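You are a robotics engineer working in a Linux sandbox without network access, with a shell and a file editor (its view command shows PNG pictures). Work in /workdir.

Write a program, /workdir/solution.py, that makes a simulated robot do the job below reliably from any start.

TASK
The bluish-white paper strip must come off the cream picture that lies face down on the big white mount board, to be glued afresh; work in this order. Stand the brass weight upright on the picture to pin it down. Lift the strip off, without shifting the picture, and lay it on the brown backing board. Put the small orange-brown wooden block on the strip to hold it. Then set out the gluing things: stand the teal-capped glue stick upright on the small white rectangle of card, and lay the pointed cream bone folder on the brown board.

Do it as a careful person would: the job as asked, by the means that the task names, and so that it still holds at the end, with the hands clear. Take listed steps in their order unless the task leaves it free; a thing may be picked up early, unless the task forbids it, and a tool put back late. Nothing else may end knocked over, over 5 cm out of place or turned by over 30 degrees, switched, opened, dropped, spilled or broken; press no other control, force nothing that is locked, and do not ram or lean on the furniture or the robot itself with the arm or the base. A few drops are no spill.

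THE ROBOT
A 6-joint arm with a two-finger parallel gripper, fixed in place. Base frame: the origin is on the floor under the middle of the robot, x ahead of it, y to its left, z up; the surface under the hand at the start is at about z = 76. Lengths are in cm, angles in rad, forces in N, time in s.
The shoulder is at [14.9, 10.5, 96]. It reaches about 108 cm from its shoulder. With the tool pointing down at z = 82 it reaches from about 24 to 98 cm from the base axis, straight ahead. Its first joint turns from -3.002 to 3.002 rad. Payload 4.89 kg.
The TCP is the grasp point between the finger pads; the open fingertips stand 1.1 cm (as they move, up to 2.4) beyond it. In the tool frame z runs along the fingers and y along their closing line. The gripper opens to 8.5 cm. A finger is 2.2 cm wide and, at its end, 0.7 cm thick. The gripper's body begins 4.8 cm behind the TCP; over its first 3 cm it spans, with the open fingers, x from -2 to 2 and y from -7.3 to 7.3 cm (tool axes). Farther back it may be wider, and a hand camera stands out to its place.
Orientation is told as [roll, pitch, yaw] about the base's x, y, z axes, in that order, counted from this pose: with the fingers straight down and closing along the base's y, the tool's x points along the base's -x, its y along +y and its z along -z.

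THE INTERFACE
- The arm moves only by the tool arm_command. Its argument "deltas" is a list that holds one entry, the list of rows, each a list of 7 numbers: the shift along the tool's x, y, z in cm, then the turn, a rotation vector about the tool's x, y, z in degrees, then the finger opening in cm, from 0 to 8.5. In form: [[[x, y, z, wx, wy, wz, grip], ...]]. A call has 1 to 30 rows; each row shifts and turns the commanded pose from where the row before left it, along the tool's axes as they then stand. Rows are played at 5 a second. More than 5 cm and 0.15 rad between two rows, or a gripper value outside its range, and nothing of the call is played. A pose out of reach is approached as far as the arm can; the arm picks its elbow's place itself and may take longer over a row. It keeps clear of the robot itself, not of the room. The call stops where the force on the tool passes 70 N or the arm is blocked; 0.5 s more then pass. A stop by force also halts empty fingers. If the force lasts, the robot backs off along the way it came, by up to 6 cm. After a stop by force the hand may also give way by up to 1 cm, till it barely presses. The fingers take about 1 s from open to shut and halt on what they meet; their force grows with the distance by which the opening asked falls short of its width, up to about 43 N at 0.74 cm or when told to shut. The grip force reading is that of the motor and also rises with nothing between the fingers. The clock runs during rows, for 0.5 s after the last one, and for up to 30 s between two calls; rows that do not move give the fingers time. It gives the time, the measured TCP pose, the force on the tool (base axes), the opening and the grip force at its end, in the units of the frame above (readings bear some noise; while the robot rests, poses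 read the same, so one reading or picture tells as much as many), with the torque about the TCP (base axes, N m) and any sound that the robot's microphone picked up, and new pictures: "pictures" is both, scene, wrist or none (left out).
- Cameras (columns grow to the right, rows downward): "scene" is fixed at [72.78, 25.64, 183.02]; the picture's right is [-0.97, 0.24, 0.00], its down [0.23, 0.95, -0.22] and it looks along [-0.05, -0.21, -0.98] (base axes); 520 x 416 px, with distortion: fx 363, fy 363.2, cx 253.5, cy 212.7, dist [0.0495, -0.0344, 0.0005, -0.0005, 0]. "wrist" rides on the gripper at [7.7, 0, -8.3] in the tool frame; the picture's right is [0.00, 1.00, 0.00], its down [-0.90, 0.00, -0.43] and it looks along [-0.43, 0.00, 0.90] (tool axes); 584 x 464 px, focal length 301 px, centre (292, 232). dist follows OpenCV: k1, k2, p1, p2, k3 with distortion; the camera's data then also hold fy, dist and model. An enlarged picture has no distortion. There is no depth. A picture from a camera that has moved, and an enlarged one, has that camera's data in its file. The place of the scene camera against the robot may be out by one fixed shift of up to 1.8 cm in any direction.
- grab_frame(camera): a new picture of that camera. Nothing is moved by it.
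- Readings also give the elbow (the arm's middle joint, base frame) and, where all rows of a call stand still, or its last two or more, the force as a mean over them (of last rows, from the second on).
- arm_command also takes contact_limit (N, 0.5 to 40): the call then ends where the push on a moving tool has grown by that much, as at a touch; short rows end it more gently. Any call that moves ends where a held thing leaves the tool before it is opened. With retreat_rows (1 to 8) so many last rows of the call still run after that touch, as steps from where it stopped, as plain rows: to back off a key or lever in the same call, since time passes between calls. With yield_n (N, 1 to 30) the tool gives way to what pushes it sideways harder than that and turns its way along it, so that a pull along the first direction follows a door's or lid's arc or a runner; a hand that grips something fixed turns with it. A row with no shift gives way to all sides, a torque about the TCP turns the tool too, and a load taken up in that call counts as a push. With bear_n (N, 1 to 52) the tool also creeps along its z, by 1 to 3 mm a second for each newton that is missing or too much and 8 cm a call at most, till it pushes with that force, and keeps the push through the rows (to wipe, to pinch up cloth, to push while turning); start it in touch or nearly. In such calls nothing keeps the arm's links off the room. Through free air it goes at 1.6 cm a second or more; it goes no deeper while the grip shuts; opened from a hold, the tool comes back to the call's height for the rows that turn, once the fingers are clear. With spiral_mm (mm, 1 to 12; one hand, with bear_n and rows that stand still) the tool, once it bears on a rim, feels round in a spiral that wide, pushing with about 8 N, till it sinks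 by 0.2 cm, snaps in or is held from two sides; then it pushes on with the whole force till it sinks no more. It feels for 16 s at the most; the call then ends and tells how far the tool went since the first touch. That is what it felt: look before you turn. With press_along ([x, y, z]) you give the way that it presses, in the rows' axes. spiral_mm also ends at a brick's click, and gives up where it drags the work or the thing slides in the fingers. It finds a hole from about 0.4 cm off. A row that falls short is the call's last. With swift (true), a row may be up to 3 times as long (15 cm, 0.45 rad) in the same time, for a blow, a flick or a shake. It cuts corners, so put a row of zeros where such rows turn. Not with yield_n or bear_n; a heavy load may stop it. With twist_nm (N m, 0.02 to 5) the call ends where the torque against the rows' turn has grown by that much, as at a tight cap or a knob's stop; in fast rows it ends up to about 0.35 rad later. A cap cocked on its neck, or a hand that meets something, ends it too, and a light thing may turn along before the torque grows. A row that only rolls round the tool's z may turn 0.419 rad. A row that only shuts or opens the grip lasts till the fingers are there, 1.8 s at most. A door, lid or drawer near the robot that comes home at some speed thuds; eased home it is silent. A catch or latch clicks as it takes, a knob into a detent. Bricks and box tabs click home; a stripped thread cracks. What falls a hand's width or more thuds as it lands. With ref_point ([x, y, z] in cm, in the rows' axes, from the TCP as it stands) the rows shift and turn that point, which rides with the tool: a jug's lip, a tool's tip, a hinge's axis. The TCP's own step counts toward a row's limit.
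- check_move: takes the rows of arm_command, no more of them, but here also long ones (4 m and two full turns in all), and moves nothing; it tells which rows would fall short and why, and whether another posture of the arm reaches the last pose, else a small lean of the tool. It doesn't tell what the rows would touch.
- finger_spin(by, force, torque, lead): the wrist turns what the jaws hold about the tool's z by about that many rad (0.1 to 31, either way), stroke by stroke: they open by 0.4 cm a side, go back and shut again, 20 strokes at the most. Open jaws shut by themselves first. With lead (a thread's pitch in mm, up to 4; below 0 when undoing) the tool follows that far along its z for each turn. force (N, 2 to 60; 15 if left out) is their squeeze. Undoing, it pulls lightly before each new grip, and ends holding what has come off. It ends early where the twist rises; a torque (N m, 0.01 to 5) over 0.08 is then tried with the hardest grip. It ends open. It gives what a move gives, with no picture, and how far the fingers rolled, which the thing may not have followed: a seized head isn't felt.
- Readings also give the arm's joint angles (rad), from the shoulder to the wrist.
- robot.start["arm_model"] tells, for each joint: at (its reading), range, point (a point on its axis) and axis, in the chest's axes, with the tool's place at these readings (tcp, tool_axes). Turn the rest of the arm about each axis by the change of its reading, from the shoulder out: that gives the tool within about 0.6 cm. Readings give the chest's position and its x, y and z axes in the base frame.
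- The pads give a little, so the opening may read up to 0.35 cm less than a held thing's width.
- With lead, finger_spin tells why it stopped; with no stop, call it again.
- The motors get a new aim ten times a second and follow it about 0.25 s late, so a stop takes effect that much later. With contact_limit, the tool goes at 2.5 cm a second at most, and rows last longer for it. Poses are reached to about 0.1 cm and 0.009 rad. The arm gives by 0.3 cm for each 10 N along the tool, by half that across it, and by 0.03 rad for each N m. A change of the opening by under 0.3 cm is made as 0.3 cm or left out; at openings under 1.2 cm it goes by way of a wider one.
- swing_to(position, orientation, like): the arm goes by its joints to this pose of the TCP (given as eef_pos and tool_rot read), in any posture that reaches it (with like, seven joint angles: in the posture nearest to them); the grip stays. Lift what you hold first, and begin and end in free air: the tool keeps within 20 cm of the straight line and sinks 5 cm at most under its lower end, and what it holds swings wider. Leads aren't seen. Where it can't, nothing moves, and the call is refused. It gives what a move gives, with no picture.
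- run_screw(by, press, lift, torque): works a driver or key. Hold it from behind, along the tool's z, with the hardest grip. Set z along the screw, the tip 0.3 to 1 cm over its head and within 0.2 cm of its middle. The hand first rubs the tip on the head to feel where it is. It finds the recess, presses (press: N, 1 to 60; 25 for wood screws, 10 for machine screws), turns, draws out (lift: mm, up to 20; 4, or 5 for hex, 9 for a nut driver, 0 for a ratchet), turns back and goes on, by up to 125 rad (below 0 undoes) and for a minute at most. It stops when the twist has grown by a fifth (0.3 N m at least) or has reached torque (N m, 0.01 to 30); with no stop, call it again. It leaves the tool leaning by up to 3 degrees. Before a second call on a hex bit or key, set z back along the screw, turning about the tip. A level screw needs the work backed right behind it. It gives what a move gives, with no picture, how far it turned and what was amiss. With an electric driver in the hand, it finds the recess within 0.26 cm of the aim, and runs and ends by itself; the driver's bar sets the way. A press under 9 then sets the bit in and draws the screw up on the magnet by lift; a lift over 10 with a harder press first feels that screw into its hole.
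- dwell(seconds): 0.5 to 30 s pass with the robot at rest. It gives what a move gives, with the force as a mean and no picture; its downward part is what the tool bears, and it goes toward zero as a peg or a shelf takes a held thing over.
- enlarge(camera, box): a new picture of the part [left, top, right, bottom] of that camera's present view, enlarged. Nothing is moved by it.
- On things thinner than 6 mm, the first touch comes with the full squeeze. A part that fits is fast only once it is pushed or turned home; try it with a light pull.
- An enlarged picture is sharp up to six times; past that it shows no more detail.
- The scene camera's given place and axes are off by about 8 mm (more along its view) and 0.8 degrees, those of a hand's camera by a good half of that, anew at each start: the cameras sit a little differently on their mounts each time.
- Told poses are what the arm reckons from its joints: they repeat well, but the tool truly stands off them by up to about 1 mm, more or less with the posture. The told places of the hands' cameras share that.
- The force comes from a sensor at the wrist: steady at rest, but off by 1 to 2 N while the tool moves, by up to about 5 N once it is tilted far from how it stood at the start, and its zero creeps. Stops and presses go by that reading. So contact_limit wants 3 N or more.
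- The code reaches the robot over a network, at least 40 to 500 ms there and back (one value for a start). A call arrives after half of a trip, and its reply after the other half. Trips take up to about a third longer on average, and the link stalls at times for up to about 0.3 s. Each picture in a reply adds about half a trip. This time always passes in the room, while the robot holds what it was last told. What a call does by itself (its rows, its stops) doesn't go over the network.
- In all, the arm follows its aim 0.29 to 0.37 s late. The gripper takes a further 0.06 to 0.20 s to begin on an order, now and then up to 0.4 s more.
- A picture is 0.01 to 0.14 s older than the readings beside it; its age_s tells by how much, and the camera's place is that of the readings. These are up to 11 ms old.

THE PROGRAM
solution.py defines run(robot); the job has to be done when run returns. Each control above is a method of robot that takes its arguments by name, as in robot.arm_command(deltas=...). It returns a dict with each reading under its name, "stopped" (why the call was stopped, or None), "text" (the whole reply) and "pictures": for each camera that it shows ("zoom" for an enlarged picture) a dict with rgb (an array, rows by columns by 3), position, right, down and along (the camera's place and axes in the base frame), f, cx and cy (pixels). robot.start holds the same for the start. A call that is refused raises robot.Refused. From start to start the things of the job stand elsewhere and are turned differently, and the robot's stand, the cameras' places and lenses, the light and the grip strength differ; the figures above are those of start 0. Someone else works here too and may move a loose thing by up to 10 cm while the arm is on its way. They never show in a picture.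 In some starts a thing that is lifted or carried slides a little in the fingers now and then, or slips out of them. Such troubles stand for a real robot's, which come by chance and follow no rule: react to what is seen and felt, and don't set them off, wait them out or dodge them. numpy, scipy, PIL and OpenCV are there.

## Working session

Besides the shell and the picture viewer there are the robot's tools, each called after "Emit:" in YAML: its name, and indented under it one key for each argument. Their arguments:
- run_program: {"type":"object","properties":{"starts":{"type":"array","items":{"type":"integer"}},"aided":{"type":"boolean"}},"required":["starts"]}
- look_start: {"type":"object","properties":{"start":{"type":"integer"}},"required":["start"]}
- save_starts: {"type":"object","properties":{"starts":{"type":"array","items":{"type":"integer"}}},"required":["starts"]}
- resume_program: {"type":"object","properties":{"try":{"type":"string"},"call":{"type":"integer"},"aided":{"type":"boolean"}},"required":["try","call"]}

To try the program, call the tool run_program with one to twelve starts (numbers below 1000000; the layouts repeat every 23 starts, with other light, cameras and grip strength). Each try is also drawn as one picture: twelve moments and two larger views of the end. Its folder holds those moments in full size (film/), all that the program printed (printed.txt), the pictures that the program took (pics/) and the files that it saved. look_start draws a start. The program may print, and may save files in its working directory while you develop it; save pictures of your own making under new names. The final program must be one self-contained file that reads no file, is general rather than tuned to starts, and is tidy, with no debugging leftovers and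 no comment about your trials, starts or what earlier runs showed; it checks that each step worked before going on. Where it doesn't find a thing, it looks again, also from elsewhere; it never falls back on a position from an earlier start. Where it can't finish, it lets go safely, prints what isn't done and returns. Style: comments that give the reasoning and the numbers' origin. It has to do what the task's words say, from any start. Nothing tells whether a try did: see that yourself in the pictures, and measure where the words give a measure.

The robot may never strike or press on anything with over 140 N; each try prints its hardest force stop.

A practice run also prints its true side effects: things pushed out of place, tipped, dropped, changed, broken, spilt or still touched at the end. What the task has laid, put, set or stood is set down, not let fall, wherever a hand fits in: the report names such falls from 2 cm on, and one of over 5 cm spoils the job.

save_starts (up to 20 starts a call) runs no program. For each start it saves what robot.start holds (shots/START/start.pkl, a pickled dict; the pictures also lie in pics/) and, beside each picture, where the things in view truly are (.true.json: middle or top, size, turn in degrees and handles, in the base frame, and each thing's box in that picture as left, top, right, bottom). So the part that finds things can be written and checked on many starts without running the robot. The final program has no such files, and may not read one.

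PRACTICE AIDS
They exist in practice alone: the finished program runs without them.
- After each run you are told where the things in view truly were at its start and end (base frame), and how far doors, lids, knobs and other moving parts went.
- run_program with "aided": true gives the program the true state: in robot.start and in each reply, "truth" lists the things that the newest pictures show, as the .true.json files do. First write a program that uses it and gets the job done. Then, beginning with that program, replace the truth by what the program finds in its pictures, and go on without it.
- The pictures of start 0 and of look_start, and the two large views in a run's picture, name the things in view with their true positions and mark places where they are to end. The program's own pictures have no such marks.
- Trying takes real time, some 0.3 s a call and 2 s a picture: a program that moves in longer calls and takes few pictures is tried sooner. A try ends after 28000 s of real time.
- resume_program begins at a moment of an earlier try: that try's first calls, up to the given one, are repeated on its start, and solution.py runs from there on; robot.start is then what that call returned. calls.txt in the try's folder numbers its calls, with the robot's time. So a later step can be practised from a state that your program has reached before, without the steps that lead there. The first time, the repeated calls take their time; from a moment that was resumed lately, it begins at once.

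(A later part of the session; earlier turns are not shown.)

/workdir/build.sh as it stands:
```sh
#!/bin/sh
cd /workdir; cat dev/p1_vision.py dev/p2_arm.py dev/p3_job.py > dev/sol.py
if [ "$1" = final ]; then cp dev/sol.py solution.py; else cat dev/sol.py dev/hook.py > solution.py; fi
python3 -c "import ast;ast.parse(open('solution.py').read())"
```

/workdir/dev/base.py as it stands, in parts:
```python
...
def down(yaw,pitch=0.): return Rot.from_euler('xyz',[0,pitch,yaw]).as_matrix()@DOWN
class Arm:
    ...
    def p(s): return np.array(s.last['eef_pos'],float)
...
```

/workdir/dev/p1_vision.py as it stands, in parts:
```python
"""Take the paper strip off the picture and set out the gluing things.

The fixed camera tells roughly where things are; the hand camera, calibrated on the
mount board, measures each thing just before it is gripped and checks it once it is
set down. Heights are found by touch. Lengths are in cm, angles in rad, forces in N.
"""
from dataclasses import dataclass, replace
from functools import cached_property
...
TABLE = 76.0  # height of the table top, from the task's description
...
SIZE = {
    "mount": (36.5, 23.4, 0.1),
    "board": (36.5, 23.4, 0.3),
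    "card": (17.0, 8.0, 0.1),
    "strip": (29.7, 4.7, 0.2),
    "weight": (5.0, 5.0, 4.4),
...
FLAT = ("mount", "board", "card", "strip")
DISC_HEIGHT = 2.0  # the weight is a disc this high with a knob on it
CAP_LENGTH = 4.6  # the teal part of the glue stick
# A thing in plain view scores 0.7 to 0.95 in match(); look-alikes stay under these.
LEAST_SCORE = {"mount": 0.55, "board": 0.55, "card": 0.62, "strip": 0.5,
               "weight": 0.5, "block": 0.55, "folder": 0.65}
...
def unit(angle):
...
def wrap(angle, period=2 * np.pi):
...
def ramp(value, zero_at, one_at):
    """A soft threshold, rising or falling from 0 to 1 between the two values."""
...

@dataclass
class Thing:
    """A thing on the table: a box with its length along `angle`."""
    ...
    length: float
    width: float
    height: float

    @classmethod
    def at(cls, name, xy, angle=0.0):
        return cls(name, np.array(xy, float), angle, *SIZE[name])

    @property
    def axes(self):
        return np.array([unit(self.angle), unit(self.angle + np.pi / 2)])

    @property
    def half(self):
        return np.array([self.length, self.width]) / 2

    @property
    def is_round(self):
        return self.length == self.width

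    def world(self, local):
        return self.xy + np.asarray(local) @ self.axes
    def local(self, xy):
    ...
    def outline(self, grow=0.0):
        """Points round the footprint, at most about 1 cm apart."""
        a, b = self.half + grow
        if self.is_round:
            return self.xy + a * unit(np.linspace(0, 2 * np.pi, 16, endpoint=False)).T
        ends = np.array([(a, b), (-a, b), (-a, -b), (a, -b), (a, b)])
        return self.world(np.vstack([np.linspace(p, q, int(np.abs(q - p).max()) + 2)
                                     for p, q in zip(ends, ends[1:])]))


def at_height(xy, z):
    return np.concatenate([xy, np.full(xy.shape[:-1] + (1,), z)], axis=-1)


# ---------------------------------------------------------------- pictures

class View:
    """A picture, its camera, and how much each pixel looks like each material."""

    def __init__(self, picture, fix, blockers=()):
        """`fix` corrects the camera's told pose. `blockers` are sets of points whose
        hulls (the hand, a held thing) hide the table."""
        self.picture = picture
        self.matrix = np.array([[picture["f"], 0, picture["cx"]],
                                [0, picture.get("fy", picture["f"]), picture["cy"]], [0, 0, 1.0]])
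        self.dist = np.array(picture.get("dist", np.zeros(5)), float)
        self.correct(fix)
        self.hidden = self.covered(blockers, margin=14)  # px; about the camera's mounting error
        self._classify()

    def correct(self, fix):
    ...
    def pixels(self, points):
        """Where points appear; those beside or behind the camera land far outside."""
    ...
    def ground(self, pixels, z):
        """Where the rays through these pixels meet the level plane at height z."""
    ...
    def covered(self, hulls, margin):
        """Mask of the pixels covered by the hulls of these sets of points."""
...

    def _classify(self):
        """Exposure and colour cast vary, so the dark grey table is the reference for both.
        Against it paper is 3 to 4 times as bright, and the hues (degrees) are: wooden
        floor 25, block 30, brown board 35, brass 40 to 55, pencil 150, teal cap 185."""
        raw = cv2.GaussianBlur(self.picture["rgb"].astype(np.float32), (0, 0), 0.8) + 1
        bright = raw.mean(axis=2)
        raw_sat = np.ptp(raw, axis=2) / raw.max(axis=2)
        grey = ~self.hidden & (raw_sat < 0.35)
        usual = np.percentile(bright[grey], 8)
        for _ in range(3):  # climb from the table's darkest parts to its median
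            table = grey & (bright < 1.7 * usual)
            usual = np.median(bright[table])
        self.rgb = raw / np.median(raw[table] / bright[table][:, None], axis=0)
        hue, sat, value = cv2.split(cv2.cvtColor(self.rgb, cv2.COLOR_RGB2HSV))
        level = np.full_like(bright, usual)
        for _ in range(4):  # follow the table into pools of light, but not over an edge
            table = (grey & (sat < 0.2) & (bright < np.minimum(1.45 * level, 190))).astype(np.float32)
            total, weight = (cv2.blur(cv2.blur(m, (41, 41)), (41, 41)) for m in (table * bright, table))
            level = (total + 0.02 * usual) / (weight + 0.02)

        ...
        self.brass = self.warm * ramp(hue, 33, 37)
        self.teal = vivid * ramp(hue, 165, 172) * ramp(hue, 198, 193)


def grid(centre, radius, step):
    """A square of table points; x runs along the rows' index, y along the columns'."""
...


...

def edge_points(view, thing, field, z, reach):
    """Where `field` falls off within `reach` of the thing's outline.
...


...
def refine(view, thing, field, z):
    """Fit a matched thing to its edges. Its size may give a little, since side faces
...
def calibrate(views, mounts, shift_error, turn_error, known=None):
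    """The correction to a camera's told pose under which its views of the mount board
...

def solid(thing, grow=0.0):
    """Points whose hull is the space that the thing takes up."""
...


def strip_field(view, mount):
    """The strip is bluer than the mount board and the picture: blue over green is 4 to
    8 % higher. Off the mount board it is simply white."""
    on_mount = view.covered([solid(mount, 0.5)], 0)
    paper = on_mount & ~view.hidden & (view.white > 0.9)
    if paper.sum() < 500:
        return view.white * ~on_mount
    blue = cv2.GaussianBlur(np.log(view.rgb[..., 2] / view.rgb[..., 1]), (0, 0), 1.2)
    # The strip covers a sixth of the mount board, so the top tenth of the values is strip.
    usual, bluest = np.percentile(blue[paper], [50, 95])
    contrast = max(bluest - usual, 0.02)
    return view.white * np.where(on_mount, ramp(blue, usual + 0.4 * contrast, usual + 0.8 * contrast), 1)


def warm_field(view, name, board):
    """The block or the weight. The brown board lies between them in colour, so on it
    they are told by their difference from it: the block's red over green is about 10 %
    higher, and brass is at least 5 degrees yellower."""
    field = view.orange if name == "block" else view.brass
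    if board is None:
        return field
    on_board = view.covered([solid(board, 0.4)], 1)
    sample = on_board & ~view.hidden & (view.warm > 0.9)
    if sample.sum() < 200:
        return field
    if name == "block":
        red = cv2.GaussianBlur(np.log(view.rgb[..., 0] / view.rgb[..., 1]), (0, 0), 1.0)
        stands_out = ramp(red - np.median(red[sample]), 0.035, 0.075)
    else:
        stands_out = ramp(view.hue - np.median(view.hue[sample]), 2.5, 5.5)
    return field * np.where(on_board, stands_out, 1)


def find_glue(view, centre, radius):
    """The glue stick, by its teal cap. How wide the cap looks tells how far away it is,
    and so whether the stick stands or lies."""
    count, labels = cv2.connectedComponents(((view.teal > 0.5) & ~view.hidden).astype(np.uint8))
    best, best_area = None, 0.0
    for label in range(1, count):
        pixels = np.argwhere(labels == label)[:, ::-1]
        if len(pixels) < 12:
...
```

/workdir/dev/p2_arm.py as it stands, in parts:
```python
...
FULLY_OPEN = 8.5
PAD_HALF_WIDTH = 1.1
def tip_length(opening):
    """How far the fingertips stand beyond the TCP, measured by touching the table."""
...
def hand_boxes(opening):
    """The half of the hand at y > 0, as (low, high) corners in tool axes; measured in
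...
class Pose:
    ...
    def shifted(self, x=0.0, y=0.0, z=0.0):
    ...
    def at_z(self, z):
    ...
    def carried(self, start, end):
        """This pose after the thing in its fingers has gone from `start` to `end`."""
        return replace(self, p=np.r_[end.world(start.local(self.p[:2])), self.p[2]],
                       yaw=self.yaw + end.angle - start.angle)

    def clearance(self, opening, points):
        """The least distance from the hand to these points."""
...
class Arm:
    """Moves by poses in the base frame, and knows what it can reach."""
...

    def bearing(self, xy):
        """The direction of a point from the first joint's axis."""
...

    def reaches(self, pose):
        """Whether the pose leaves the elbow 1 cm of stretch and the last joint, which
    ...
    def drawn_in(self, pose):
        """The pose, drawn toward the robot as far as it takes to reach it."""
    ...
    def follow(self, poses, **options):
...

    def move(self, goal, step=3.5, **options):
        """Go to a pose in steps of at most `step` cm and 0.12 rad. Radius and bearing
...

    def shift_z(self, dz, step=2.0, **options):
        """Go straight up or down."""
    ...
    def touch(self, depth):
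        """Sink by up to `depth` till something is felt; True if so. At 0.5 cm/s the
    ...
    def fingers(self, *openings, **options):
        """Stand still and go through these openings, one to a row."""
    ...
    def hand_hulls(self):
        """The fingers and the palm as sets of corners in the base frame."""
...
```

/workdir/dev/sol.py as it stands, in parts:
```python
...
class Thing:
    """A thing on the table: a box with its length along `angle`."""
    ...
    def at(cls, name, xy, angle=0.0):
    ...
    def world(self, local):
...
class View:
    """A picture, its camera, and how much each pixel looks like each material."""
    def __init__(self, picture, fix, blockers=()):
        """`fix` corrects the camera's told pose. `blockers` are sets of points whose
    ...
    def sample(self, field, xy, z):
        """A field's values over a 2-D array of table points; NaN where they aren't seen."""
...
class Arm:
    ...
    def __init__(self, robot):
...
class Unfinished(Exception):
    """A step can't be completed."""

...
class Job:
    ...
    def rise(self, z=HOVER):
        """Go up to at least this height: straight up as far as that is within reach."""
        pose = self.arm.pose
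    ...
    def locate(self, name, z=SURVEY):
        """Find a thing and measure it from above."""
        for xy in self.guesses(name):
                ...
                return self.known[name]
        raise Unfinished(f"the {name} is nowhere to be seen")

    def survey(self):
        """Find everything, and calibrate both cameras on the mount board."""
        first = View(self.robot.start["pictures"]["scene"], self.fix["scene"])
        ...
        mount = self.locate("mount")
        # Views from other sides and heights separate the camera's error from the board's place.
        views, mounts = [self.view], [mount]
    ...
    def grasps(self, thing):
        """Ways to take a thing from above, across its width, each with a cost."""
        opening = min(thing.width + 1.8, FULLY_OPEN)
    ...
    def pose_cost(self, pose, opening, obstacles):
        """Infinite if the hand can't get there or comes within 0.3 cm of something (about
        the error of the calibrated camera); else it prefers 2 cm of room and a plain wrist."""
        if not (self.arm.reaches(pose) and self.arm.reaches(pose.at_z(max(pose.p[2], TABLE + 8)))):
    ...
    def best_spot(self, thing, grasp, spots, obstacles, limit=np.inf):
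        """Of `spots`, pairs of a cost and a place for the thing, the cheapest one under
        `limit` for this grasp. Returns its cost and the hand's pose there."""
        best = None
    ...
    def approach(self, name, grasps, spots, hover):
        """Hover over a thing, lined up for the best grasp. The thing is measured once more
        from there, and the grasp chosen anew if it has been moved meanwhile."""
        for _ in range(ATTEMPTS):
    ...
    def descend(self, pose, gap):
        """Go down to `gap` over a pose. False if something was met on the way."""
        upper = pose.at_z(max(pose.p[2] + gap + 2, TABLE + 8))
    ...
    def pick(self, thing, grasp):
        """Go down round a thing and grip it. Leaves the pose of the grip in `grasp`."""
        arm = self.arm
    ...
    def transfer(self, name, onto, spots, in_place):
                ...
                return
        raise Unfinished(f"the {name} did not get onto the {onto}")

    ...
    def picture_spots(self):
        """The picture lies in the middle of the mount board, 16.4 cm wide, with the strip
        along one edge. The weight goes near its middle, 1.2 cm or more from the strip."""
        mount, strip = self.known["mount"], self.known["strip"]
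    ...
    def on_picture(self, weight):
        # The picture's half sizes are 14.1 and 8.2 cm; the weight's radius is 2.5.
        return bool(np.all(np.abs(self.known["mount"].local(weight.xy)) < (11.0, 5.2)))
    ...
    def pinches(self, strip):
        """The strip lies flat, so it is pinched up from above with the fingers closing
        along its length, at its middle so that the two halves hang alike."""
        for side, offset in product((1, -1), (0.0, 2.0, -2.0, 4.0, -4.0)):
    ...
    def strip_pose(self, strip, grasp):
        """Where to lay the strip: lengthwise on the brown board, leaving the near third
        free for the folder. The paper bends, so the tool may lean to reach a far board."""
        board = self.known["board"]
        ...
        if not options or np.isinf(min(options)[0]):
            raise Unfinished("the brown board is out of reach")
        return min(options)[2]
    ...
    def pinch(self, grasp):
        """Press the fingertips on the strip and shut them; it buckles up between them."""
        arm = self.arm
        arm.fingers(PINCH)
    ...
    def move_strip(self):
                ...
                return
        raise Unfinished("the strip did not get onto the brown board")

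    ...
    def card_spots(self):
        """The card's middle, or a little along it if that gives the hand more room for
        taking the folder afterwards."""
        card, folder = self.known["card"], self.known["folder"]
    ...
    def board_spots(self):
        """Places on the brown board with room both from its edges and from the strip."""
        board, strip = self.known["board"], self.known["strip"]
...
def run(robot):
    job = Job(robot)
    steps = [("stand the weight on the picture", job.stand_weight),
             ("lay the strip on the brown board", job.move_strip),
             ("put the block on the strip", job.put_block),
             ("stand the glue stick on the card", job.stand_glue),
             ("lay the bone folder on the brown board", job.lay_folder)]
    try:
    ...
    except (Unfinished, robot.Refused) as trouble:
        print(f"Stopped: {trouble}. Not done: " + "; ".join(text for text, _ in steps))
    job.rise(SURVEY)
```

View /workdir/tmp/a.png

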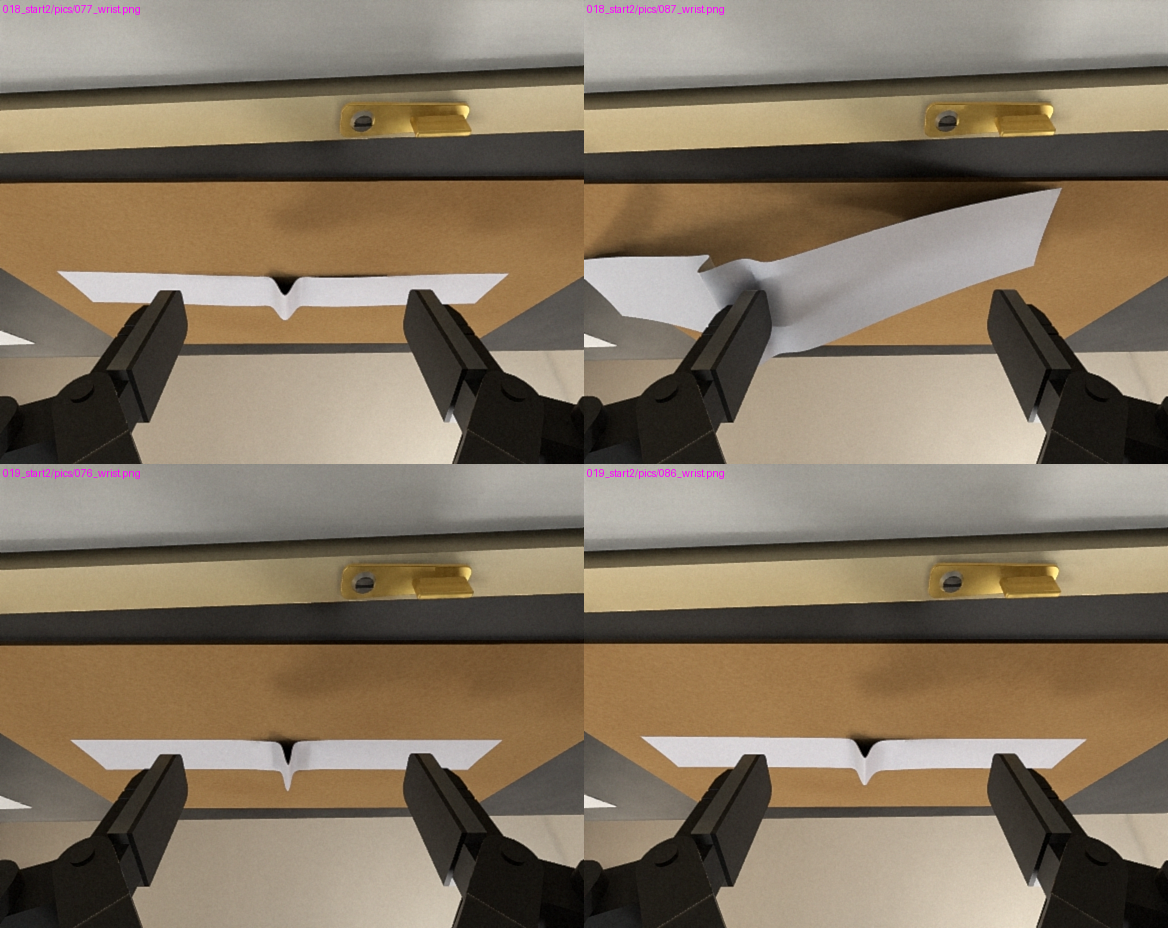

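```bash
cd /workdir && ./build.sh && cat > tmp/vw.py <<'E'
import sys,pickle,glob; sys.path.insert(0,'/workdir/dev')
import numpy as np, cv2
from sol import *
N={'board':'brown backing board','card':'mount board offcut','weight':'brass paper weight','block':'pine offcut','glue':'glue stick','folder':'bone folder','mount':'white mount board','strip':"picture's paper strip"}
def load(run): return pickle.load(open(run+'/views.pkl','rb'))
def mk(d,**k):
    v=View.__new__(View); p=d['picture']
    hid=np.unpackbits(d['hidden'])[:p['rgb'].shape[0]*p['rgb'].shape[1]].reshape(p['rgb'].shape[:2])>0
    v.covered=lambda *a,**kw: hid
    View.__init__(v,p,d['fix'],**k); del v.covered
    return v
def tru(d,name):
    t=d['truth'].get(N[name])
    if t is None: return None
    if 'own_corners' in t:
        c=np.array(t['own_corners'])[:,:2]; e=c[1]-c[0]
        return Thing.at(name,c.mean(0),np.arctan2(e[1],e[0]))
    return Thing.at(name,t['centre'][:2],np.radians(t['yaw']))
E
cat > tmp/c1.py <<'E'
from vw import *
for run in sorted(glob.glob('/workdir/runs/013_start*')):
    V=load(run); out=[]; col={}
    for i,d in enumerate(V[3:],3):
        v=mk(d); raw=v.picture['rgb'].astype(float)
        t=(v.table>0.9)&~v.hidden
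        out.append('%d(%.0f%%)'%(np.median(raw[t].mean(1)),100*t.mean()))
        for n in ('folder','mount','card','strip'):
            th=tru(d,n)
            if th is None or (d['held'] and d['held'][0]==n): continue
            g=th.world(np.stack(np.meshgrid(np.linspace(-.6,.6,9)*th.length/2,np.linspace(-.4,.4,5)*th.width/2),-1))
            s=v.sample(np.log(v.rgb[...,2]/v.rgb[...,1]),g,76.4)
            if np.isfinite(s).mean()>0.9: col.setdefault(n,[]).append(np.nanmedian(s))
    print(run[-6:],' '.join(out[:22])); print('    ',{n:np.round(np.percentile(c,[5,50,95]),3).tolist() for n,c in col.items()})
E
cd tmp && python3 c1.py
```

```text
start1 59(38%) 57(41%) 57(46%) 68(21%) 55(27%) 54(26%) 57(38%) 55(42%) 61(25%) 54(24%) 60(51%) 55(60%) 56(22%) 60(25%) 52(20%) 65(58%) 60(45%) 60(47%) 59(56%) 62(61%) 69(53%) 55(52%)
     {'mount': [0.012, 0.018, 0.022], 'strip': [0.043, 0.058, 0.076], 'card': [0.004, 0.015, 0.024], 'folder': [-0.096, -0.073, -0.056]}
start2 53(37%) 55(29%) 47(38%) 64(14%) 56(27%) 58(25%) 56(29%) 51(38%) 53(37%) 51(20%) 48(29%) 52(48%) 47(55%) 49(16%) 49(28%) 48(27%) 63(62%) 57(48%) 51(52%) 64(57%) 62(66%) 50(46%)
     {'folder': [-0.089, -0.079, -0.043], 'mount': [0.019, 0.023, 0.026], 'strip': [0.075, 0.077, 0.087], 'card': [0.02, 0.023, 0.025]}
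start3 65(40%) 44(40%) 44(46%) 24(8%) 42(21%) 34(29%) 64(42%) 63(52%) 64(42%) 64(52%) 61(42%) 62(52%) 67(42%) 59(52%) 62(41%) 63(53%)
     {'folder': [-0.089, -0.089, -0.089], 'strip': [0.066, 0.07, 0.074], 'mount': [0.041, 0.041, 0.041]}
start4 46(36%) 52(27%) 54(30%) 48(20%) 52(33%) 47(20%) 53(37%) 51(30%) 54(17%) 46(21%) 48(55%) 45(55%) 42(19%) 51(13%) 49(18%) 48(13%) 51(23%) 60(61%) 47(47%) 48(50%) 56(53%) 62(61%)
     {'folder': [-0.08, -0.073, -0.055], 'mount': [0.033, 0.036, 0.039], 'strip': [0.079, 0.087, 0.097], 'card': [0.023, 0.038, 0.044]}
start5 69(39%) 66(42%) 62(50%) 61(42%) 57(50%) 63(16%) 61(25%) 60(30%) 67(38%) 64(38%) 58(22%) 57(29%) 62(48%) 57(60%) 62(36%) 58(26%) 58(29%) 53(26%) 64(29%) 57(28%) 63(60%) 63(59%)
     {'folder': [-0.086, -0.076, 0.054], 'mount': [0.017, 0.025, 0.031], 'strip': [0.067, 0.075, 0.083], 'card': [0.017, 0.024, 0.028]}
start6 77(51%) 52(50%) 59(57%) 60(51%) 58(43%) 54(46%) 156(58%) 47(28%) 54(33%) 73(28%) 70(51%) 73(55%) 70(51%) 67(55%) 81(51%) 69(55%) 76(51%) 66(55%) 73(51%) 69(55%)
     {'folder': [-0.113, -0.063, -0.048], 'card': [0.02, 0.025, 0.028], 'mount': [0.026, 0.027, 0.028], 'strip': [0.076, 0.076, 0.076]}
start7 62(36%) 62(37%) 57(51%) 56(36%) 59(50%) 66(17%) 65(26%) 45(31%) 65(37%) 56(39%) 45(19%) 52(27%) 62(64%) 66(68%) 43(16%) 52(25%) 49(15%) 48(26%) 39(23%) 67(56%) 53(41%) 57(45%)
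     {'folder': [-0.071, -0.041, 0.011], 'mount': [0.053, 0.056, 0.063], 'strip': [0.077, 0.091, 0.108], 'card': [0.015, 0.035, 0.046]}
start8 62(55%) 54(41%) 53(40%) 55(19%) 52(33%) 53(24%) 65(56%) 66(59%) 61(55%) 69(59%) 59(55%) 68(59%) 64(55%) 66(59%) 63(55%) 62(59%)
     {'folder': [-0.116, -0.093, -0.09], 'card': [0.011, 0.012, 0.012], 'mount': [0.029, 0.029, 0.029], 'strip': [0.074, 0.074, 0.074]}
```

```bash
cd /workdir/tmp && cat > c2.py <<'E'
from vw import *
from PIL import Image
tiles=[]; rows=[]
for run in sorted(glob.glob('/workdir/runs/013_start*')):
    V=load(run); k=0
    for i,d in enumerate(V[3:],3):
        if 'glue' not in d['seen'] or (d['held'] and d['held'][0]=='glue'): continue
        v=mk(d); t=d['truth']['glue stick']; c=np.array(t['centre']); base=c[2]-4.85
        n,lab=cv2.connectedComponents(((v.teal>0.5)&~v.hidden).astype(np.uint8))
        uv=v.pixels(c+[0,0,3]); l=lab[int(np.clip(uv[1],0,463)),int(np.clip(uv[0],0,583))]
        if l==0: continue
        px=np.argwhere(lab==l)[:,::-1]
        if px.min()<2 or px[:,0].max()>581 or px[:,1].max()>461 or (cv2.dilate((lab==l).astype(np.uint8),np.ones((5,5)))>0)[v.hidden].any(): continue
        g=v.ground(px,base+9.7); r=c[:2]-v.position[:2]; dist=np.linalg.norm(r); r/=dist; s=np.array([-r[1],r[0]])
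        a=(g-c[:2])@r; b=(g-c[:2])@s
        H=v.position[2]-base
        # near end of the cap -> its lower edge's height
        zlow=H-(H-9.7)*(dist-1.25)/(dist+a.min())
        rows.append((dist,H,a.max(),b.min(),b.max(),zlow))
        if k<3 and dist<20:
            k+=1; x,y=uv.astype(int); im=np.pad(v.picture['rgb'],((70,70),(70,70),(0,0)))[y:y+140,x:x+140]; m=np.pad((v.teal*255).astype(np.uint8),70)[y:y+140,x:x+140]
            tiles.append(np.vstack([im,np.dstack([m]*3)]))
rows=np.array(rows); print(np.round(rows[np.argsort(rows[:,0])][::2],2))
tiles=tiles[:18]; tiles+= [tiles[0]*0]*(18-len(tiles))
Image.fromarray(np.vstack([np.hstack(tiles[:9]),np.hstack(tiles[9:])])).save('a.png')
E
python3 c2.py
```

```text
[[ 2.49 32.67  1.09 -1.09  1.23  9.62]
 [ 4.06 33.45  1.22 -1.25  1.07 10.06]
 [ 5.15 23.22  1.22 -1.14  1.24  6.76]
 [ 6.38 22.93  1.23 -1.13  1.26  6.88]
 [ 7.15 27.54  1.27 -1.26  1.1   6.94]
 [ 7.21 27.16  1.1  -1.08  1.19  9.7 ]
 [ 7.26 26.94  0.96 -1.13  1.22  9.35]
 [ 7.41 32.96  1.25 -1.31  1.11  6.95]
 [ 7.71 27.83  0.92 -1.3   1.17  5.9 ]
 [ 7.94 33.65  1.08 -1.2   1.23  6.56]
 [ 8.15 27.98  0.94 -1.03  1.23  9.37]
 [ 9.26 22.14  0.97 -1.1   1.34  6.14]
 [10.98 26.37  0.93 -1.13  1.33  5.87]
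 [11.05 23.02  1.03 -1.22  1.19  6.18]
 [11.79 33.04  1.02 -1.35  1.15  5.99]
 [12.94 32.85  0.98 -1.03  1.41  6.05]
 [13.83 32.66  1.13 -1.11  1.35  6.75]
 [17.84 33.78  1.06 -1.33  1.06  6.3 ]
 [18.43 33.17  0.89 -1.23  1.09  6.11]
 [18.86 32.8   0.86 -1.06  1.14  6.62]
 [21.74 33.45  0.57 -1.22  1.29  5.86]
 [23.29 33.34  0.87 -1.32  1.05  6.05]
 [29.4  27.47  1.14 -1.29  1.17  6.2 ]]
```

View /workdir/tmp/a.png

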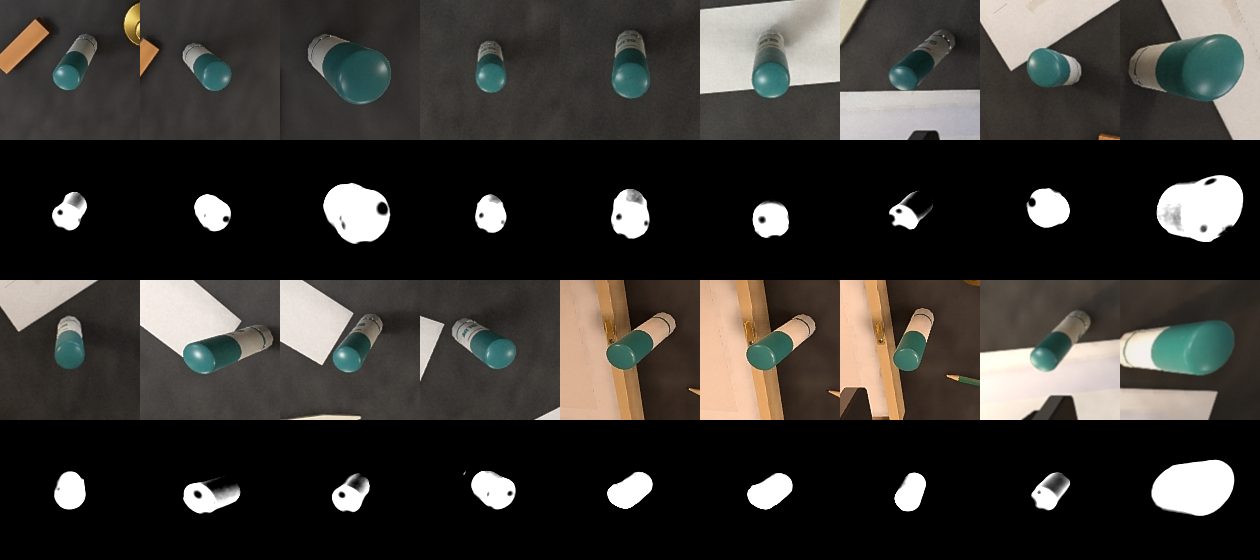

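```bash
cd /workdir && mkdir -p dev/v1 && cp dev/p[123]_*.py dev/hook.py dev/v1/ && python3 - <<'E'
s=open('dev/p1_vision.py').read()

s=s.replace('''"""Take the paper strip off the picture and set out the gluing things.

The fixed camera tells roughly where things are; the hand camera, calibrated on the
mount board, measures each thing just before it is gripped and checks it once it is
set down. Heights are found by touch. Lengths are in cm, angles in rad, forces in N.
"""''','''"""Take the paper strip off the picture and set out the gluing things.

The fixed camera tells roughly where things are; the hand camera, calibrated on the
mount board, measures each thing just before it is gripped and checks it once it is
set down. Things are carried low, so that one which slips hardly falls, and are set
down by touch. Lengths are in cm, angles in rad, forces in N.
"""''')
s=s.replace('''CAP_LENGTH = 4.6  # the teal part of the glue stick
# A thing in plain view scores 0.7 to 0.95 in match(); look-alikes stay under these.''','''CAP_LENGTH = 3.6  # the teal part of the glue stick
CLUTTER = 3.4  # height taken for all that has no name here; that of the picture frame
# A thing in plain view scores 0.8 to 1 in agreement(); look-alikes stay under these.''')

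s=s.replace('''                                     for p, q in zip(ends, ends[1:])]))


def at_height(xy, z):
    return np.concatenate([xy, np.full(xy.shape[:-1] + (1,), z)], axis=-1)
''','''                                     for p, q in zip(ends, ends[1:])]))

    def solid(self, grow=0.0):
        """Points whose hull is the space that the thing takes up."""
        outline = self.outline(grow)
        return np.vstack([at_height(outline, TABLE), at_height(outline, TABLE + self.height + grow)])

    def lies_like(self, other):
        """Whether two sightings differ by no more than errors of measuring."""
        return (self.height == other.height and np.linalg.norm(self.xy - other.xy) < 1.5
                and (self.is_round or abs(wrap(self.angle - other.angle, np.pi)) < 0.2))
''')
s=s.replace('''@dataclass
class Thing:''','''def at_height(xy, z):
    return np.concatenate([xy, np.full(xy.shape[:-1] + (1,), z)], axis=-1)


def grid(centre, radius, step):
    """A square of table points; x runs along the rows' index, y along the columns'."""
    ticks = np.arange(-round(radius / step), round(radius / step) + 1) * step
    return centre + np.stack(np.meshgrid(ticks, ticks, indexing="ij"), axis=-1)


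@dataclass
class Thing:''')

s=s.replace('''    def __init__(self, picture, fix, blockers=()):
        """`fix` corrects the camera's told pose. `blockers` are sets of points whose
        hulls (the hand, a held thing) hide the table."""''','''    def __init__(self, picture, fix, blockers=(), table_colour=None):
        """`fix` corrects the camera's told pose. `blockers` are sets of points whose
        hulls (the hand, a held thing) hide the table. `table_colour`, from a wide view
        of the same camera, helps out where little of the table shows."""''')
s=s.replace("        self._classify()\n","        self._classify(table_colour)\n")
s=s.replace('''    def _classify(self):''','''    def tint(self, channel):
        """The logarithm of red (0) or blue (2) over green, which shadows leave alone."""
        return cv2.GaussianBlur(np.log(self.rgb[..., channel] / self.rgb[..., 1]), (0, 0), 1.1)

    def _classify(self, colour):''')
s=s.replace('''        usual = np.percentile(bright[grey], 8)
        for _ in range(3):  # climb from the table's darkest parts to its median
            table = grey & (bright < 1.7 * usual)
            usual = np.median(bright[table])
        self.rgb = raw / np.median(raw[table] / bright[table][:, None], axis=0)
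''','''        prior = np.empty((0, 3)) if colour is None else np.tile(colour, (bright.size // 25, 1))
        usual = np.percentile(bright[grey], 8) if colour is None else colour.mean()
        for _ in range(3):  # climb from the table's darkest parts to its median
            table = np.vstack([raw[grey & (bright < 1.7 * usual)], prior])
            usual = np.median(table.mean(axis=1))
        cast = np.median(table / table.mean(axis=1, keepdims=True), axis=0)
        self.table_colour = usual * cast
        self.rgb = (raw / cast).astype(np.float32)
''')

i=s.index('def grid(centre, radius, step):',s.index('self.teal =')); j=s.index('def edge_points(')
s=s[:i]+'''def stencil(thing, xy):
    """Which of these points lie on the thing, and which in a narrow ring round it."""
    depth = thing.depth(xy)
    return depth > 0, (depth < -0.15) & (depth > -0.15 - np.clip(thing.width / 4, 0.9, 1.6))


def spacing(thing):
    """A grid step that resolves the thing, and a radius that holds it and its ring."""
    return float(np.clip(thing.width / 12, 0.3, 0.8)), np.linalg.norm(thing.half) + 1.8


def agreement(view, thing, fields, z):
    """How well the first of `fields` fills the thing's footprint and the second rings it:
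    the score over the seen parts (-1 to 1), and the share that is seen."""
    step, extent = spacing(thing)
    points = grid(thing.xy, extent, step)
    values = [view.sample(field, points, z)[part] for field, part in zip(fields, stencil(thing, points))]
    share = min(np.isfinite(v).mean() for v in values)
    return (sum(np.nanmean(v) for v in values) - 1 if share else -1.0), share


def match(view, like, fields, z, radius):
    """The pose within `radius` of `like` that agrees best with the two fields.
    Unseen parts count as neutral."""
    step, extent = spacing(like)
    points = grid(like.xy, radius + extent, step)
    votes = [np.nan_to_num(2 * view.sample(field, points, z) - 1) for field in fields]
    distance = np.linalg.norm(points - like.xy, axis=-1)
    bias = np.where(distance <= radius, -0.03 * distance / radius, -9.0)  # breaks ties
    best, best_total = None, -np.inf
    # Between two angles tried, the thing's ends move by about two cells.
    turns = 1 if like.is_round else int(np.pi * like.length / (4 * step))
    for angle in like.angle + wrap(np.arange(turns) * np.pi / turns, np.pi):
        kernels = stencil(replace(like, angle=angle), grid(like.xy, extent, step))
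        total = bias + sum(cv2.filter2D(v, -1, (k / k.sum()).astype(np.float32))
                           for v, k in zip(votes, kernels))
        cell = np.unravel_index(np.argmax(total), total.shape)
        if total[cell] > best_total:
            best, best_total = replace(like, xy=points[cell], angle=angle), total[cell]
    return best


'''+s[j:]

i=s.index('def solid(thing, grow=0.0):')
s=s[:i]+'''def strip_field(view, mount):
    """The strip is bluer than the mount board and the picture: blue over green is 4 to
    8 % higher. Off the mount board it is simply white."""
    on_mount = view.covered([mount.solid(0.5)], 0)
    paper = on_mount & ~view.hidden & (view.white > 0.9)
    if paper.sum() < 500:
        return view.white * ~on_mount
    blue = view.tint(2)
    # The strip covers a sixth of the mount board, and more of it in a close view.
    usual, bluest = np.percentile(blue[paper], [40, 95])
    contrast = max(bluest - usual, 0.03)
    return view.white * np.where(on_mount, ramp(blue, usual + 0.4 * contrast, usual + 0.8 * contrast), 1)


def against(view, field, grounds, ground_field, tint, difference):
    """`field`, but over the look-alike `grounds` only where `tint` stands out from
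    theirs by about `difference`."""
    over = view.covered([ground.solid(0.4) for ground in grounds], 1)
    sample = over & ~view.hidden & (ground_field > 0.9)
    if sample.sum() < 200:
        return field
    return field * np.where(over, ramp(tint - np.median(tint[sample]), 0.35 * difference, 0.75 * difference), 1)


def look_of(view, thing, known):
    """The fields expected on and round a thing, and the height at which its outline
    shows. `known` holds the things found before, which tell look-alikes apart."""
    board = [known[name] for name in ("board",) if name in known]
    papers = [known[name] for name in ("mount", "card", "strip") if name in known]
    if thing.name == "strip":
        inside = strip_field(view, known["mount"])
    elif thing.name == "block":  # 10 % redder than the brown board
        inside = against(view, view.orange, board, view.warm, view.tint(0), 0.1)
    elif thing.name == "weight":  # 7 degrees yellower than it
        inside = against(view, view.brass, board, view.warm, view.hue, 7.0)
    elif thing.name == "folder":  # 9 % less blue than paper
        inside = against(view, view.white, papers, view.white, view.tint(2), -0.09)
    else:
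        inside = view.brown if thing.name == "board" else view.white
    # A ring of table rules out the mat in the picture frame and paper on the floor.
    outside = view.table if thing.name in ("mount", "card") else 1 - inside
    return (inside, outside), TABLE + (thing.height if thing.name in FLAT else min(thing.height, 3.2) / 2)


def lying_glue(view, pixels, last_xy):
    """The glue stick lying on its side, from its cap's pixels; `angle` points to the cap."""
    width, _, length = SIZE["glue"]
    z = TABLE + width / 2
    cap = view.ground(pixels, z)
    middle = cap.mean(axis=0)
    axis = np.linalg.svd(cap - middle, full_matrices=False)[2][0]

    def stick(angle):
        return Thing("glue", middle - (length - CAP_LENGTH) / 2 * unit(angle), angle, length, width, width)

    def merit(angle):
        """The body is white with table beside it. Where paper lies all round, the cap's
        own shape and the place from which the stick fell have to decide."""
        score, _ = agreement(view, stick(angle), (np.maximum(view.white, view.teal), 1 - view.white), z)
        away = np.sign(unit(angle) @ (middle - last_xy))
        return score + 0.3 * abs(unit(angle) @ axis) + 0.04 * away

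    return stick(max(np.radians(np.arange(0, 360, 3)), key=merit))


def find_glue(view, like, radius):
    """The glue stick, by its teal cap. The cap's top is always well lit, so a standing
    stick is placed by that top's far edge. A cap that looks too narrow for that height
    is farther away: the stick lies. Only a close camera can tell this."""
    count, labels = cv2.connectedComponents(((view.teal > 0.5) & ~view.hidden).astype(np.uint8))
    rim = cv2.dilate(np.pad(view.hidden[1:-1, 1:-1], 1, constant_values=True).astype(np.uint8), None) > 0
    areas = np.bincount(labels.ravel())
    for label in sorted(range(1, count), key=lambda k: -areas[k]):
        if areas[label] < 12 or rim[labels == label].any():
            continue
        pixels = np.argwhere(labels == label)[:, ::-1]
        cap = view.ground(pixels, TABLE + SIZE["glue"][2])
        sides = cv2.minAreaRect(cap.astype(np.float32))[1]
        if not (0.9 < min(sides) < 3.4 and max(sides) < 9):
            continue
        if min(sides) < 2.0 and view.position[2] < TABLE + 40:
            glue = lying_glue(view, pixels, like.xy)
        else:
            x, y = cap.mean(axis=0) - view.position[:2]
            ray = Thing.at("glue", view.position[:2], np.arctan2(y, x))
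            along, across = ray.local(cap).T
            # The top's edge is rounded, so it shows 1.15 cm from the axis.
            glue = Thing.at("glue", ray.world((along.max() - 1.15, (across.min() + across.max()) / 2)))
        if np.linalg.norm(glue.xy - like.xy) < radius:
            return glue
    return None


def find(view, like, known, radius):
    """The thing within `radius` of the pose `like`, or None."""
    if like.name == "glue":
        return find_glue(view, like, radius)
    fields, z = look_of(view, like, known)
    thing = match(view, like, fields, z, radius)
    (score, share), (old_score, old_share) = (agreement(view, t, fields, z) for t in (thing, like))
    # A glimpse can confirm a pose, but it takes about half of a thing to find a new one.
    if old_share > 0.2 and old_score > max(score - 0.03, 0.75):
        thing = like
    elif share < 0.45 or score < LEAST_SCORE[like.name]:
        return None
    return refine(view, thing, fields[0], z)


def is_gone(view, thing, known):
    """Whether a close view, much of it hidden by the fingers, shows that the thing is no
    longer where it was."""
    if thing.name == "glue":
        end = np.r_[thing.xy, TABLE + thing.height - 0.5] if thing.is_round else np.r_[
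            thing.world(((thing.length - CAP_LENGTH) / 2, 0)), TABLE + thing.height / 2]
        teal = view.sample(view.teal, grid(end[:2], 0.6, 0.2), end[2])
        return bool(np.isfinite(teal).any() and np.nanmean(teal) < 0.25)
    score, share = agreement(view, thing, *look_of(view, thing, known))
    return share > 0.15 and score < 0.35


class Clutter:
    """A map of whatever stands on the table besides the known things."""
    CELL = 0.4
    RADIUS = 80.0

    def __init__(self, centre):
        self.cells = grid(centre, self.RADIUS, self.CELL)
        self.taken = np.zeros(self.cells.shape[:2], np.uint8)
        self.seen = np.zeros(self.cells.shape[:2], bool)

    def note(self, view, things):
        """Slanting rays smear tall things out, so they only fill in what is still unknown."""
        explained = view.covered([thing.solid(0.8) for thing in things], 2)
        value = view.sample((1 - view.table) * ~explained, self.cells, TABLE)
        steep = np.linalg.norm(self.cells - view.position[:2], axis=-1) < 1.2 * (view.position[2] - TABLE)
        fresh = np.isfinite(value) & (steep | ~self.seen)
        self.taken[fresh] = value[fresh] > 0.6
        self.seen |= fresh

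    @property
    def blobs(self):
        """The taken cells without specks and hairlines."""
        eroded = cv2.erode(self.taken, np.ones((2, 2), np.uint8), anchor=(0, 0))
        return cv2.dilate(eroded, np.ones((2, 2), np.uint8), anchor=(1, 1))

    def rims(self):
        blobs = self.blobs
        return self.cells[blobs > cv2.erode(blobs, None)]

    def relief(self, things, margin):
        """A function that gives the height of the tallest thing within `margin` of table
        points. What has never been seen counts as taken."""
        top = CLUTTER * np.maximum(self.blobs, ~self.seen).astype(np.float32)
        for thing in things:
            top = np.maximum(top, np.float32(thing.height) * (thing.depth(self.cells) > 0))
        size = 2 * round(margin / self.CELL) + 1
        top = cv2.dilate(top, cv2.getStructuringElement(cv2.MORPH_ELLIPSE, (size, size)))

        def height(xy):
            i, j = np.clip(np.round((xy - self.cells[0, 0]) / self.CELL).astype(int), 0, len(top) - 1).T
            return top[i, j]
        return height
'''
open('dev/p1_vision.py','w').write(s)

s=open('dev/p2_arm.py').read()
s=s.replace('''@dataclass
class Pose:''','''def hand_points(opening):
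    """Points about 1 cm apart all through the parts of the hand that come near the table."""
    boxes = np.delete(hand_boxes(opening), 4, axis=0)
    half = np.array([point for low, high in boxes for point in product(
        *(np.linspace(a, b, int(b - a) + 2) for a, b in zip(low[:2], high[:2])), (low[2], high[2]))])
    return np.vstack([half, half * (1, -1, 1)])


@dataclass
class Pose:''')
s=s.replace('''        """This pose after the thing in its fingers has gone from `start` to `end`."""
        return''','''        """This pose after the thing in its fingers has gone from `start` to `end`."""
        if end.height > start.height:  # stood up by a quarter turn about the closing line
            up, back = start.local(self.p[:2])[0] + start.length / 2, self.p[2] - TABLE - start.height / 2
            return Pose(np.r_[end.world((-back, 0)), TABLE + up], end.angle, self.lean + np.pi / 2)
        return''')
i=s.index('    def move(self, goal, step=3.5'); j=s.index('    def shift_z(')
s=s[:i]+'''    def path(self, start, goal, step):
        """Poses at most `step` cm and 0.12 rad apart. Radius and bearing change evenly,
        which keeps a long way as well within reach as its ends are; the yaw counts from
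        the bearing, so the last joint never runs into its stop."""
        def polar(pose):
            bearing = self.bearing(pose.p)
            return np.array([np.linalg.norm(pose.p[:2] - self.pivot), bearing, pose.p[2],
                             wrap(pose.yaw - bearing + 0.2) - 0.2, pose.lean, pose.roll])

        first = polar(start)
        change = polar(goal) - first
        change[1] = wrap(change[1])
        way = np.linalg.norm(change[:3] * (1, first[0] + max(change[0], 0), 1))
        turn = np.linalg.norm([change[1] + change[3], change[4], change[5]])
        count = int(max(way / step, turn / 0.12)) + 1
        steps = first + np.arange(1, count + 1)[:, None] / count * change
        return [Pose(np.r_[self.pivot + radius * unit(bearing), z], bearing + yaw, lean, roll)
                for radius, bearing, z, yaw, lean, roll in steps]

    def move(self, goal, step=3.5, **options):
        return self.follow(self.path(self.pose, goal, step), **options)

'''+s[j:]
s=s.replace('''    def bearing(self, xy):''','''    @property
    def grips(self):
        """Whether something keeps the fingers apart; two layers of paper read 0.16 cm."""
        return self.width > self.opening + (0.12 if self.opening else 0.06)

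    def bearing(self, xy):''')
open('dev/p2_arm.py','w').write(s)
E
cat > dev/p3_job.py <<'E'


# ---------------------------------------------------------------- carrying low

CARRY_GAP = 1.6  # under a carried thing, over bare table: a slip is then a harmless fall
PASS_GAP = 0.9  # over anything that it has to cross


class Route:
    """A low way for the hand and its load. Tall things are gone round rather than over,
    and the way keeps off the picture where it can."""

    def __init__(self, arm, load, clutter, things, mount):
        """`load` is a set of points on the held thing, in tool axes."""
        self.arm, self.mount = arm, mount
        self.body = np.vstack([load, hand_points(arm.width)])
        # The arm cuts corners, hence 2 cm of margin, save at the ends, which may be tight.
        self.tight, self.wide = (clutter.relief(things, margin) for margin in (0.4, 2.0))
        self.ends = []

    def lowered(self, pose):
        """The pose as low as it may be, and the cost of passing through it."""
        points = self.body @ pose.axes.T
        from_end = min(np.linalg.norm(pose.p[:2] - end.p[:2]) + 8 * abs(wrap(pose.yaw - end.yaw))
                       for end in self.ends)
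        under = (self.tight if from_end < 3 else self.wide)(pose.p[:2] + points[:, :2])
        z = (np.maximum(under + PASS_GAP, CARRY_GAP) - points[:, 2]).max()
        fall = z + points[:, 2].min()
        pose = pose.at_z(TABLE + z)
        return pose, (1 + (fall / 2.5) ** 3 + 2 * (self.mount.depth(pose.p[:2]) > -2)
                      + 1000 * (not self.arm.reaches(pose)))

    def leg(self, start, goal):
        """Rows of 2 cm are 10 cm/s, too slow to tip the glue stick should it land."""
        poses, costs = zip(*map(self.lowered, self.arm.path(start, goal.at_z(start.p[2]), 2.0)))
        return sum(costs), list(poses)

    def search(self, start, goal, depth):
        """The straight leg or the best way by one more point, with its legs improved in turn."""
        cost, poses = self.leg(start, goal)
        if depth == 0 or cost < 1.5 * len(poses):
            return poses
        a, b = start.p[:2], goal.p[:2]
        heading = np.arctan2(*(b - a)[::-1])
        places = [end + 9 * unit(k * np.pi / 4) for end in (a, b) for k in range(8)]
        places += [(a + b) / 2 + side * unit(heading + np.pi / 2) for side in (0, 7, -7, 14, -14, 22, -22)]
        best = None
        for xy, yaw in product(places, (start.yaw, goal.yaw, start.yaw + wrap(heading - start.yaw, np.pi))):
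            via = Pose(np.r_[xy, start.p[2]], yaw, (start.lean + goal.lean) / 2)
            total = self.leg(start, via)[0]
            total += self.leg(via, goal)[0] if total < cost else 0
            if total < cost:
                cost, best = total, via
        return self.search(start, best, depth - 1) + self.search(best, goal, depth - 1) if best else poses

    def to(self, goal):
        """Poses from over the hand's place to over `goal`. The height changes by at most
        2.5 cm a row, and is there a row early since the arm lags."""
        start = self.arm.pose
        self.ends = [start, goal]
        poses = [self.lowered(start)[0]] + self.search(start, goal, 2)
        rows = np.arange(len(poses))
        slack = 2.5 * np.maximum(np.abs(rows[:, None] - rows) - 1, 0)
        heights = (np.array([pose.p[2] for pose in poses]) - slack).max(axis=1)
        return [pose.at_z(z) for pose, z in zip(poses, heights)]


# ---------------------------------------------------------------- the job

HOVER = TABLE + 14.5  # TCP height at which the fingertips pass 2 cm over the glue stick
SURVEY = TABLE + 25.0  # from here the hand camera takes in a whole board
MOVED = 13.0  # search radius for a thing that someone may have moved by 10 cm
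PINCH = 4.2  # shut from this opening, the fingers raise one clean fold in the strip
STRIP_HANG = 13.2  # how far the ends of the pinched strip hang below the TCP
STRIP_SPREAD = 8.5  # and how far to each side
RIDGE = (4.0, 4.7, 1.8)  # the size of the fold that stays in the strip
LAID_LENGTH = 28.5  # the strip's length with that fold
ATTEMPTS = 6


class Unfinished(Exception):
    """A step can't be completed."""


@dataclass
class Grasp:
    pose: Pose
    opening: float  # on the way in and out
    cost: float


class Job:
    def __init__(self, robot):
        self.robot = robot
        self.arm = Arm(robot)
        self.fix = {"scene": np.zeros(6), "wrist": np.zeros(6)}
        self.first_view = View(robot.start["pictures"]["scene"], self.fix["scene"])
        self.middle = self.first_view.ground(self.first_view.matrix[:2, 2], TABLE)[0]
        self.table_colour = None  # as the hand camera shows it
        self.view = None  # the hand camera's last view
        self.known = {}  # name -> Thing, where last seen
        self.fresh = set()  # things measured from above since anything was last touched
        self.clutter = Clutter(self.middle)
        self.held = None  # the name of the thing in the fingers
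        self.load = None  # points on it, in tool axes
        self.set_down = set()  # things that the hand has set down rather than lost
        self.ridge = None  # the fold in the laid strip

    # ------------------------------------------------------------ looking

    def glance(self):
        """A view of the hand camera."""
        hulls, pose = self.arm.hand_hulls(), self.arm.pose
        if self.held:
            hulls.append(pose.p + self.load @ pose.axes.T)
        picture = self.robot.grab_frame(camera="wrist")["pictures"]["wrist"]
        self.view = View(picture, self.fix["wrist"], hulls, self.table_colour)
        return self.view

    def lying_about(self):
        return [thing for thing in self.known.values() if thing.name != self.held]

    def snap(self, wanted, radius=MOVED):
        """Take a view and measure the wanted thing in it; True if it shows. Other things
        are measured too if they lie steeply below, where perspective does little harm."""
        view, found = self.glance(), False
        for last in self.lying_about():
            steep = np.linalg.norm(last.xy - view.position[:2]) < 0.7 * (view.position[2] - TABLE)
            if last.name == wanted or steep:
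                thing = find(view, last, self.known, radius if last.name == wanted else MOVED)
                if thing is not None:
                    self.known[last.name] = thing
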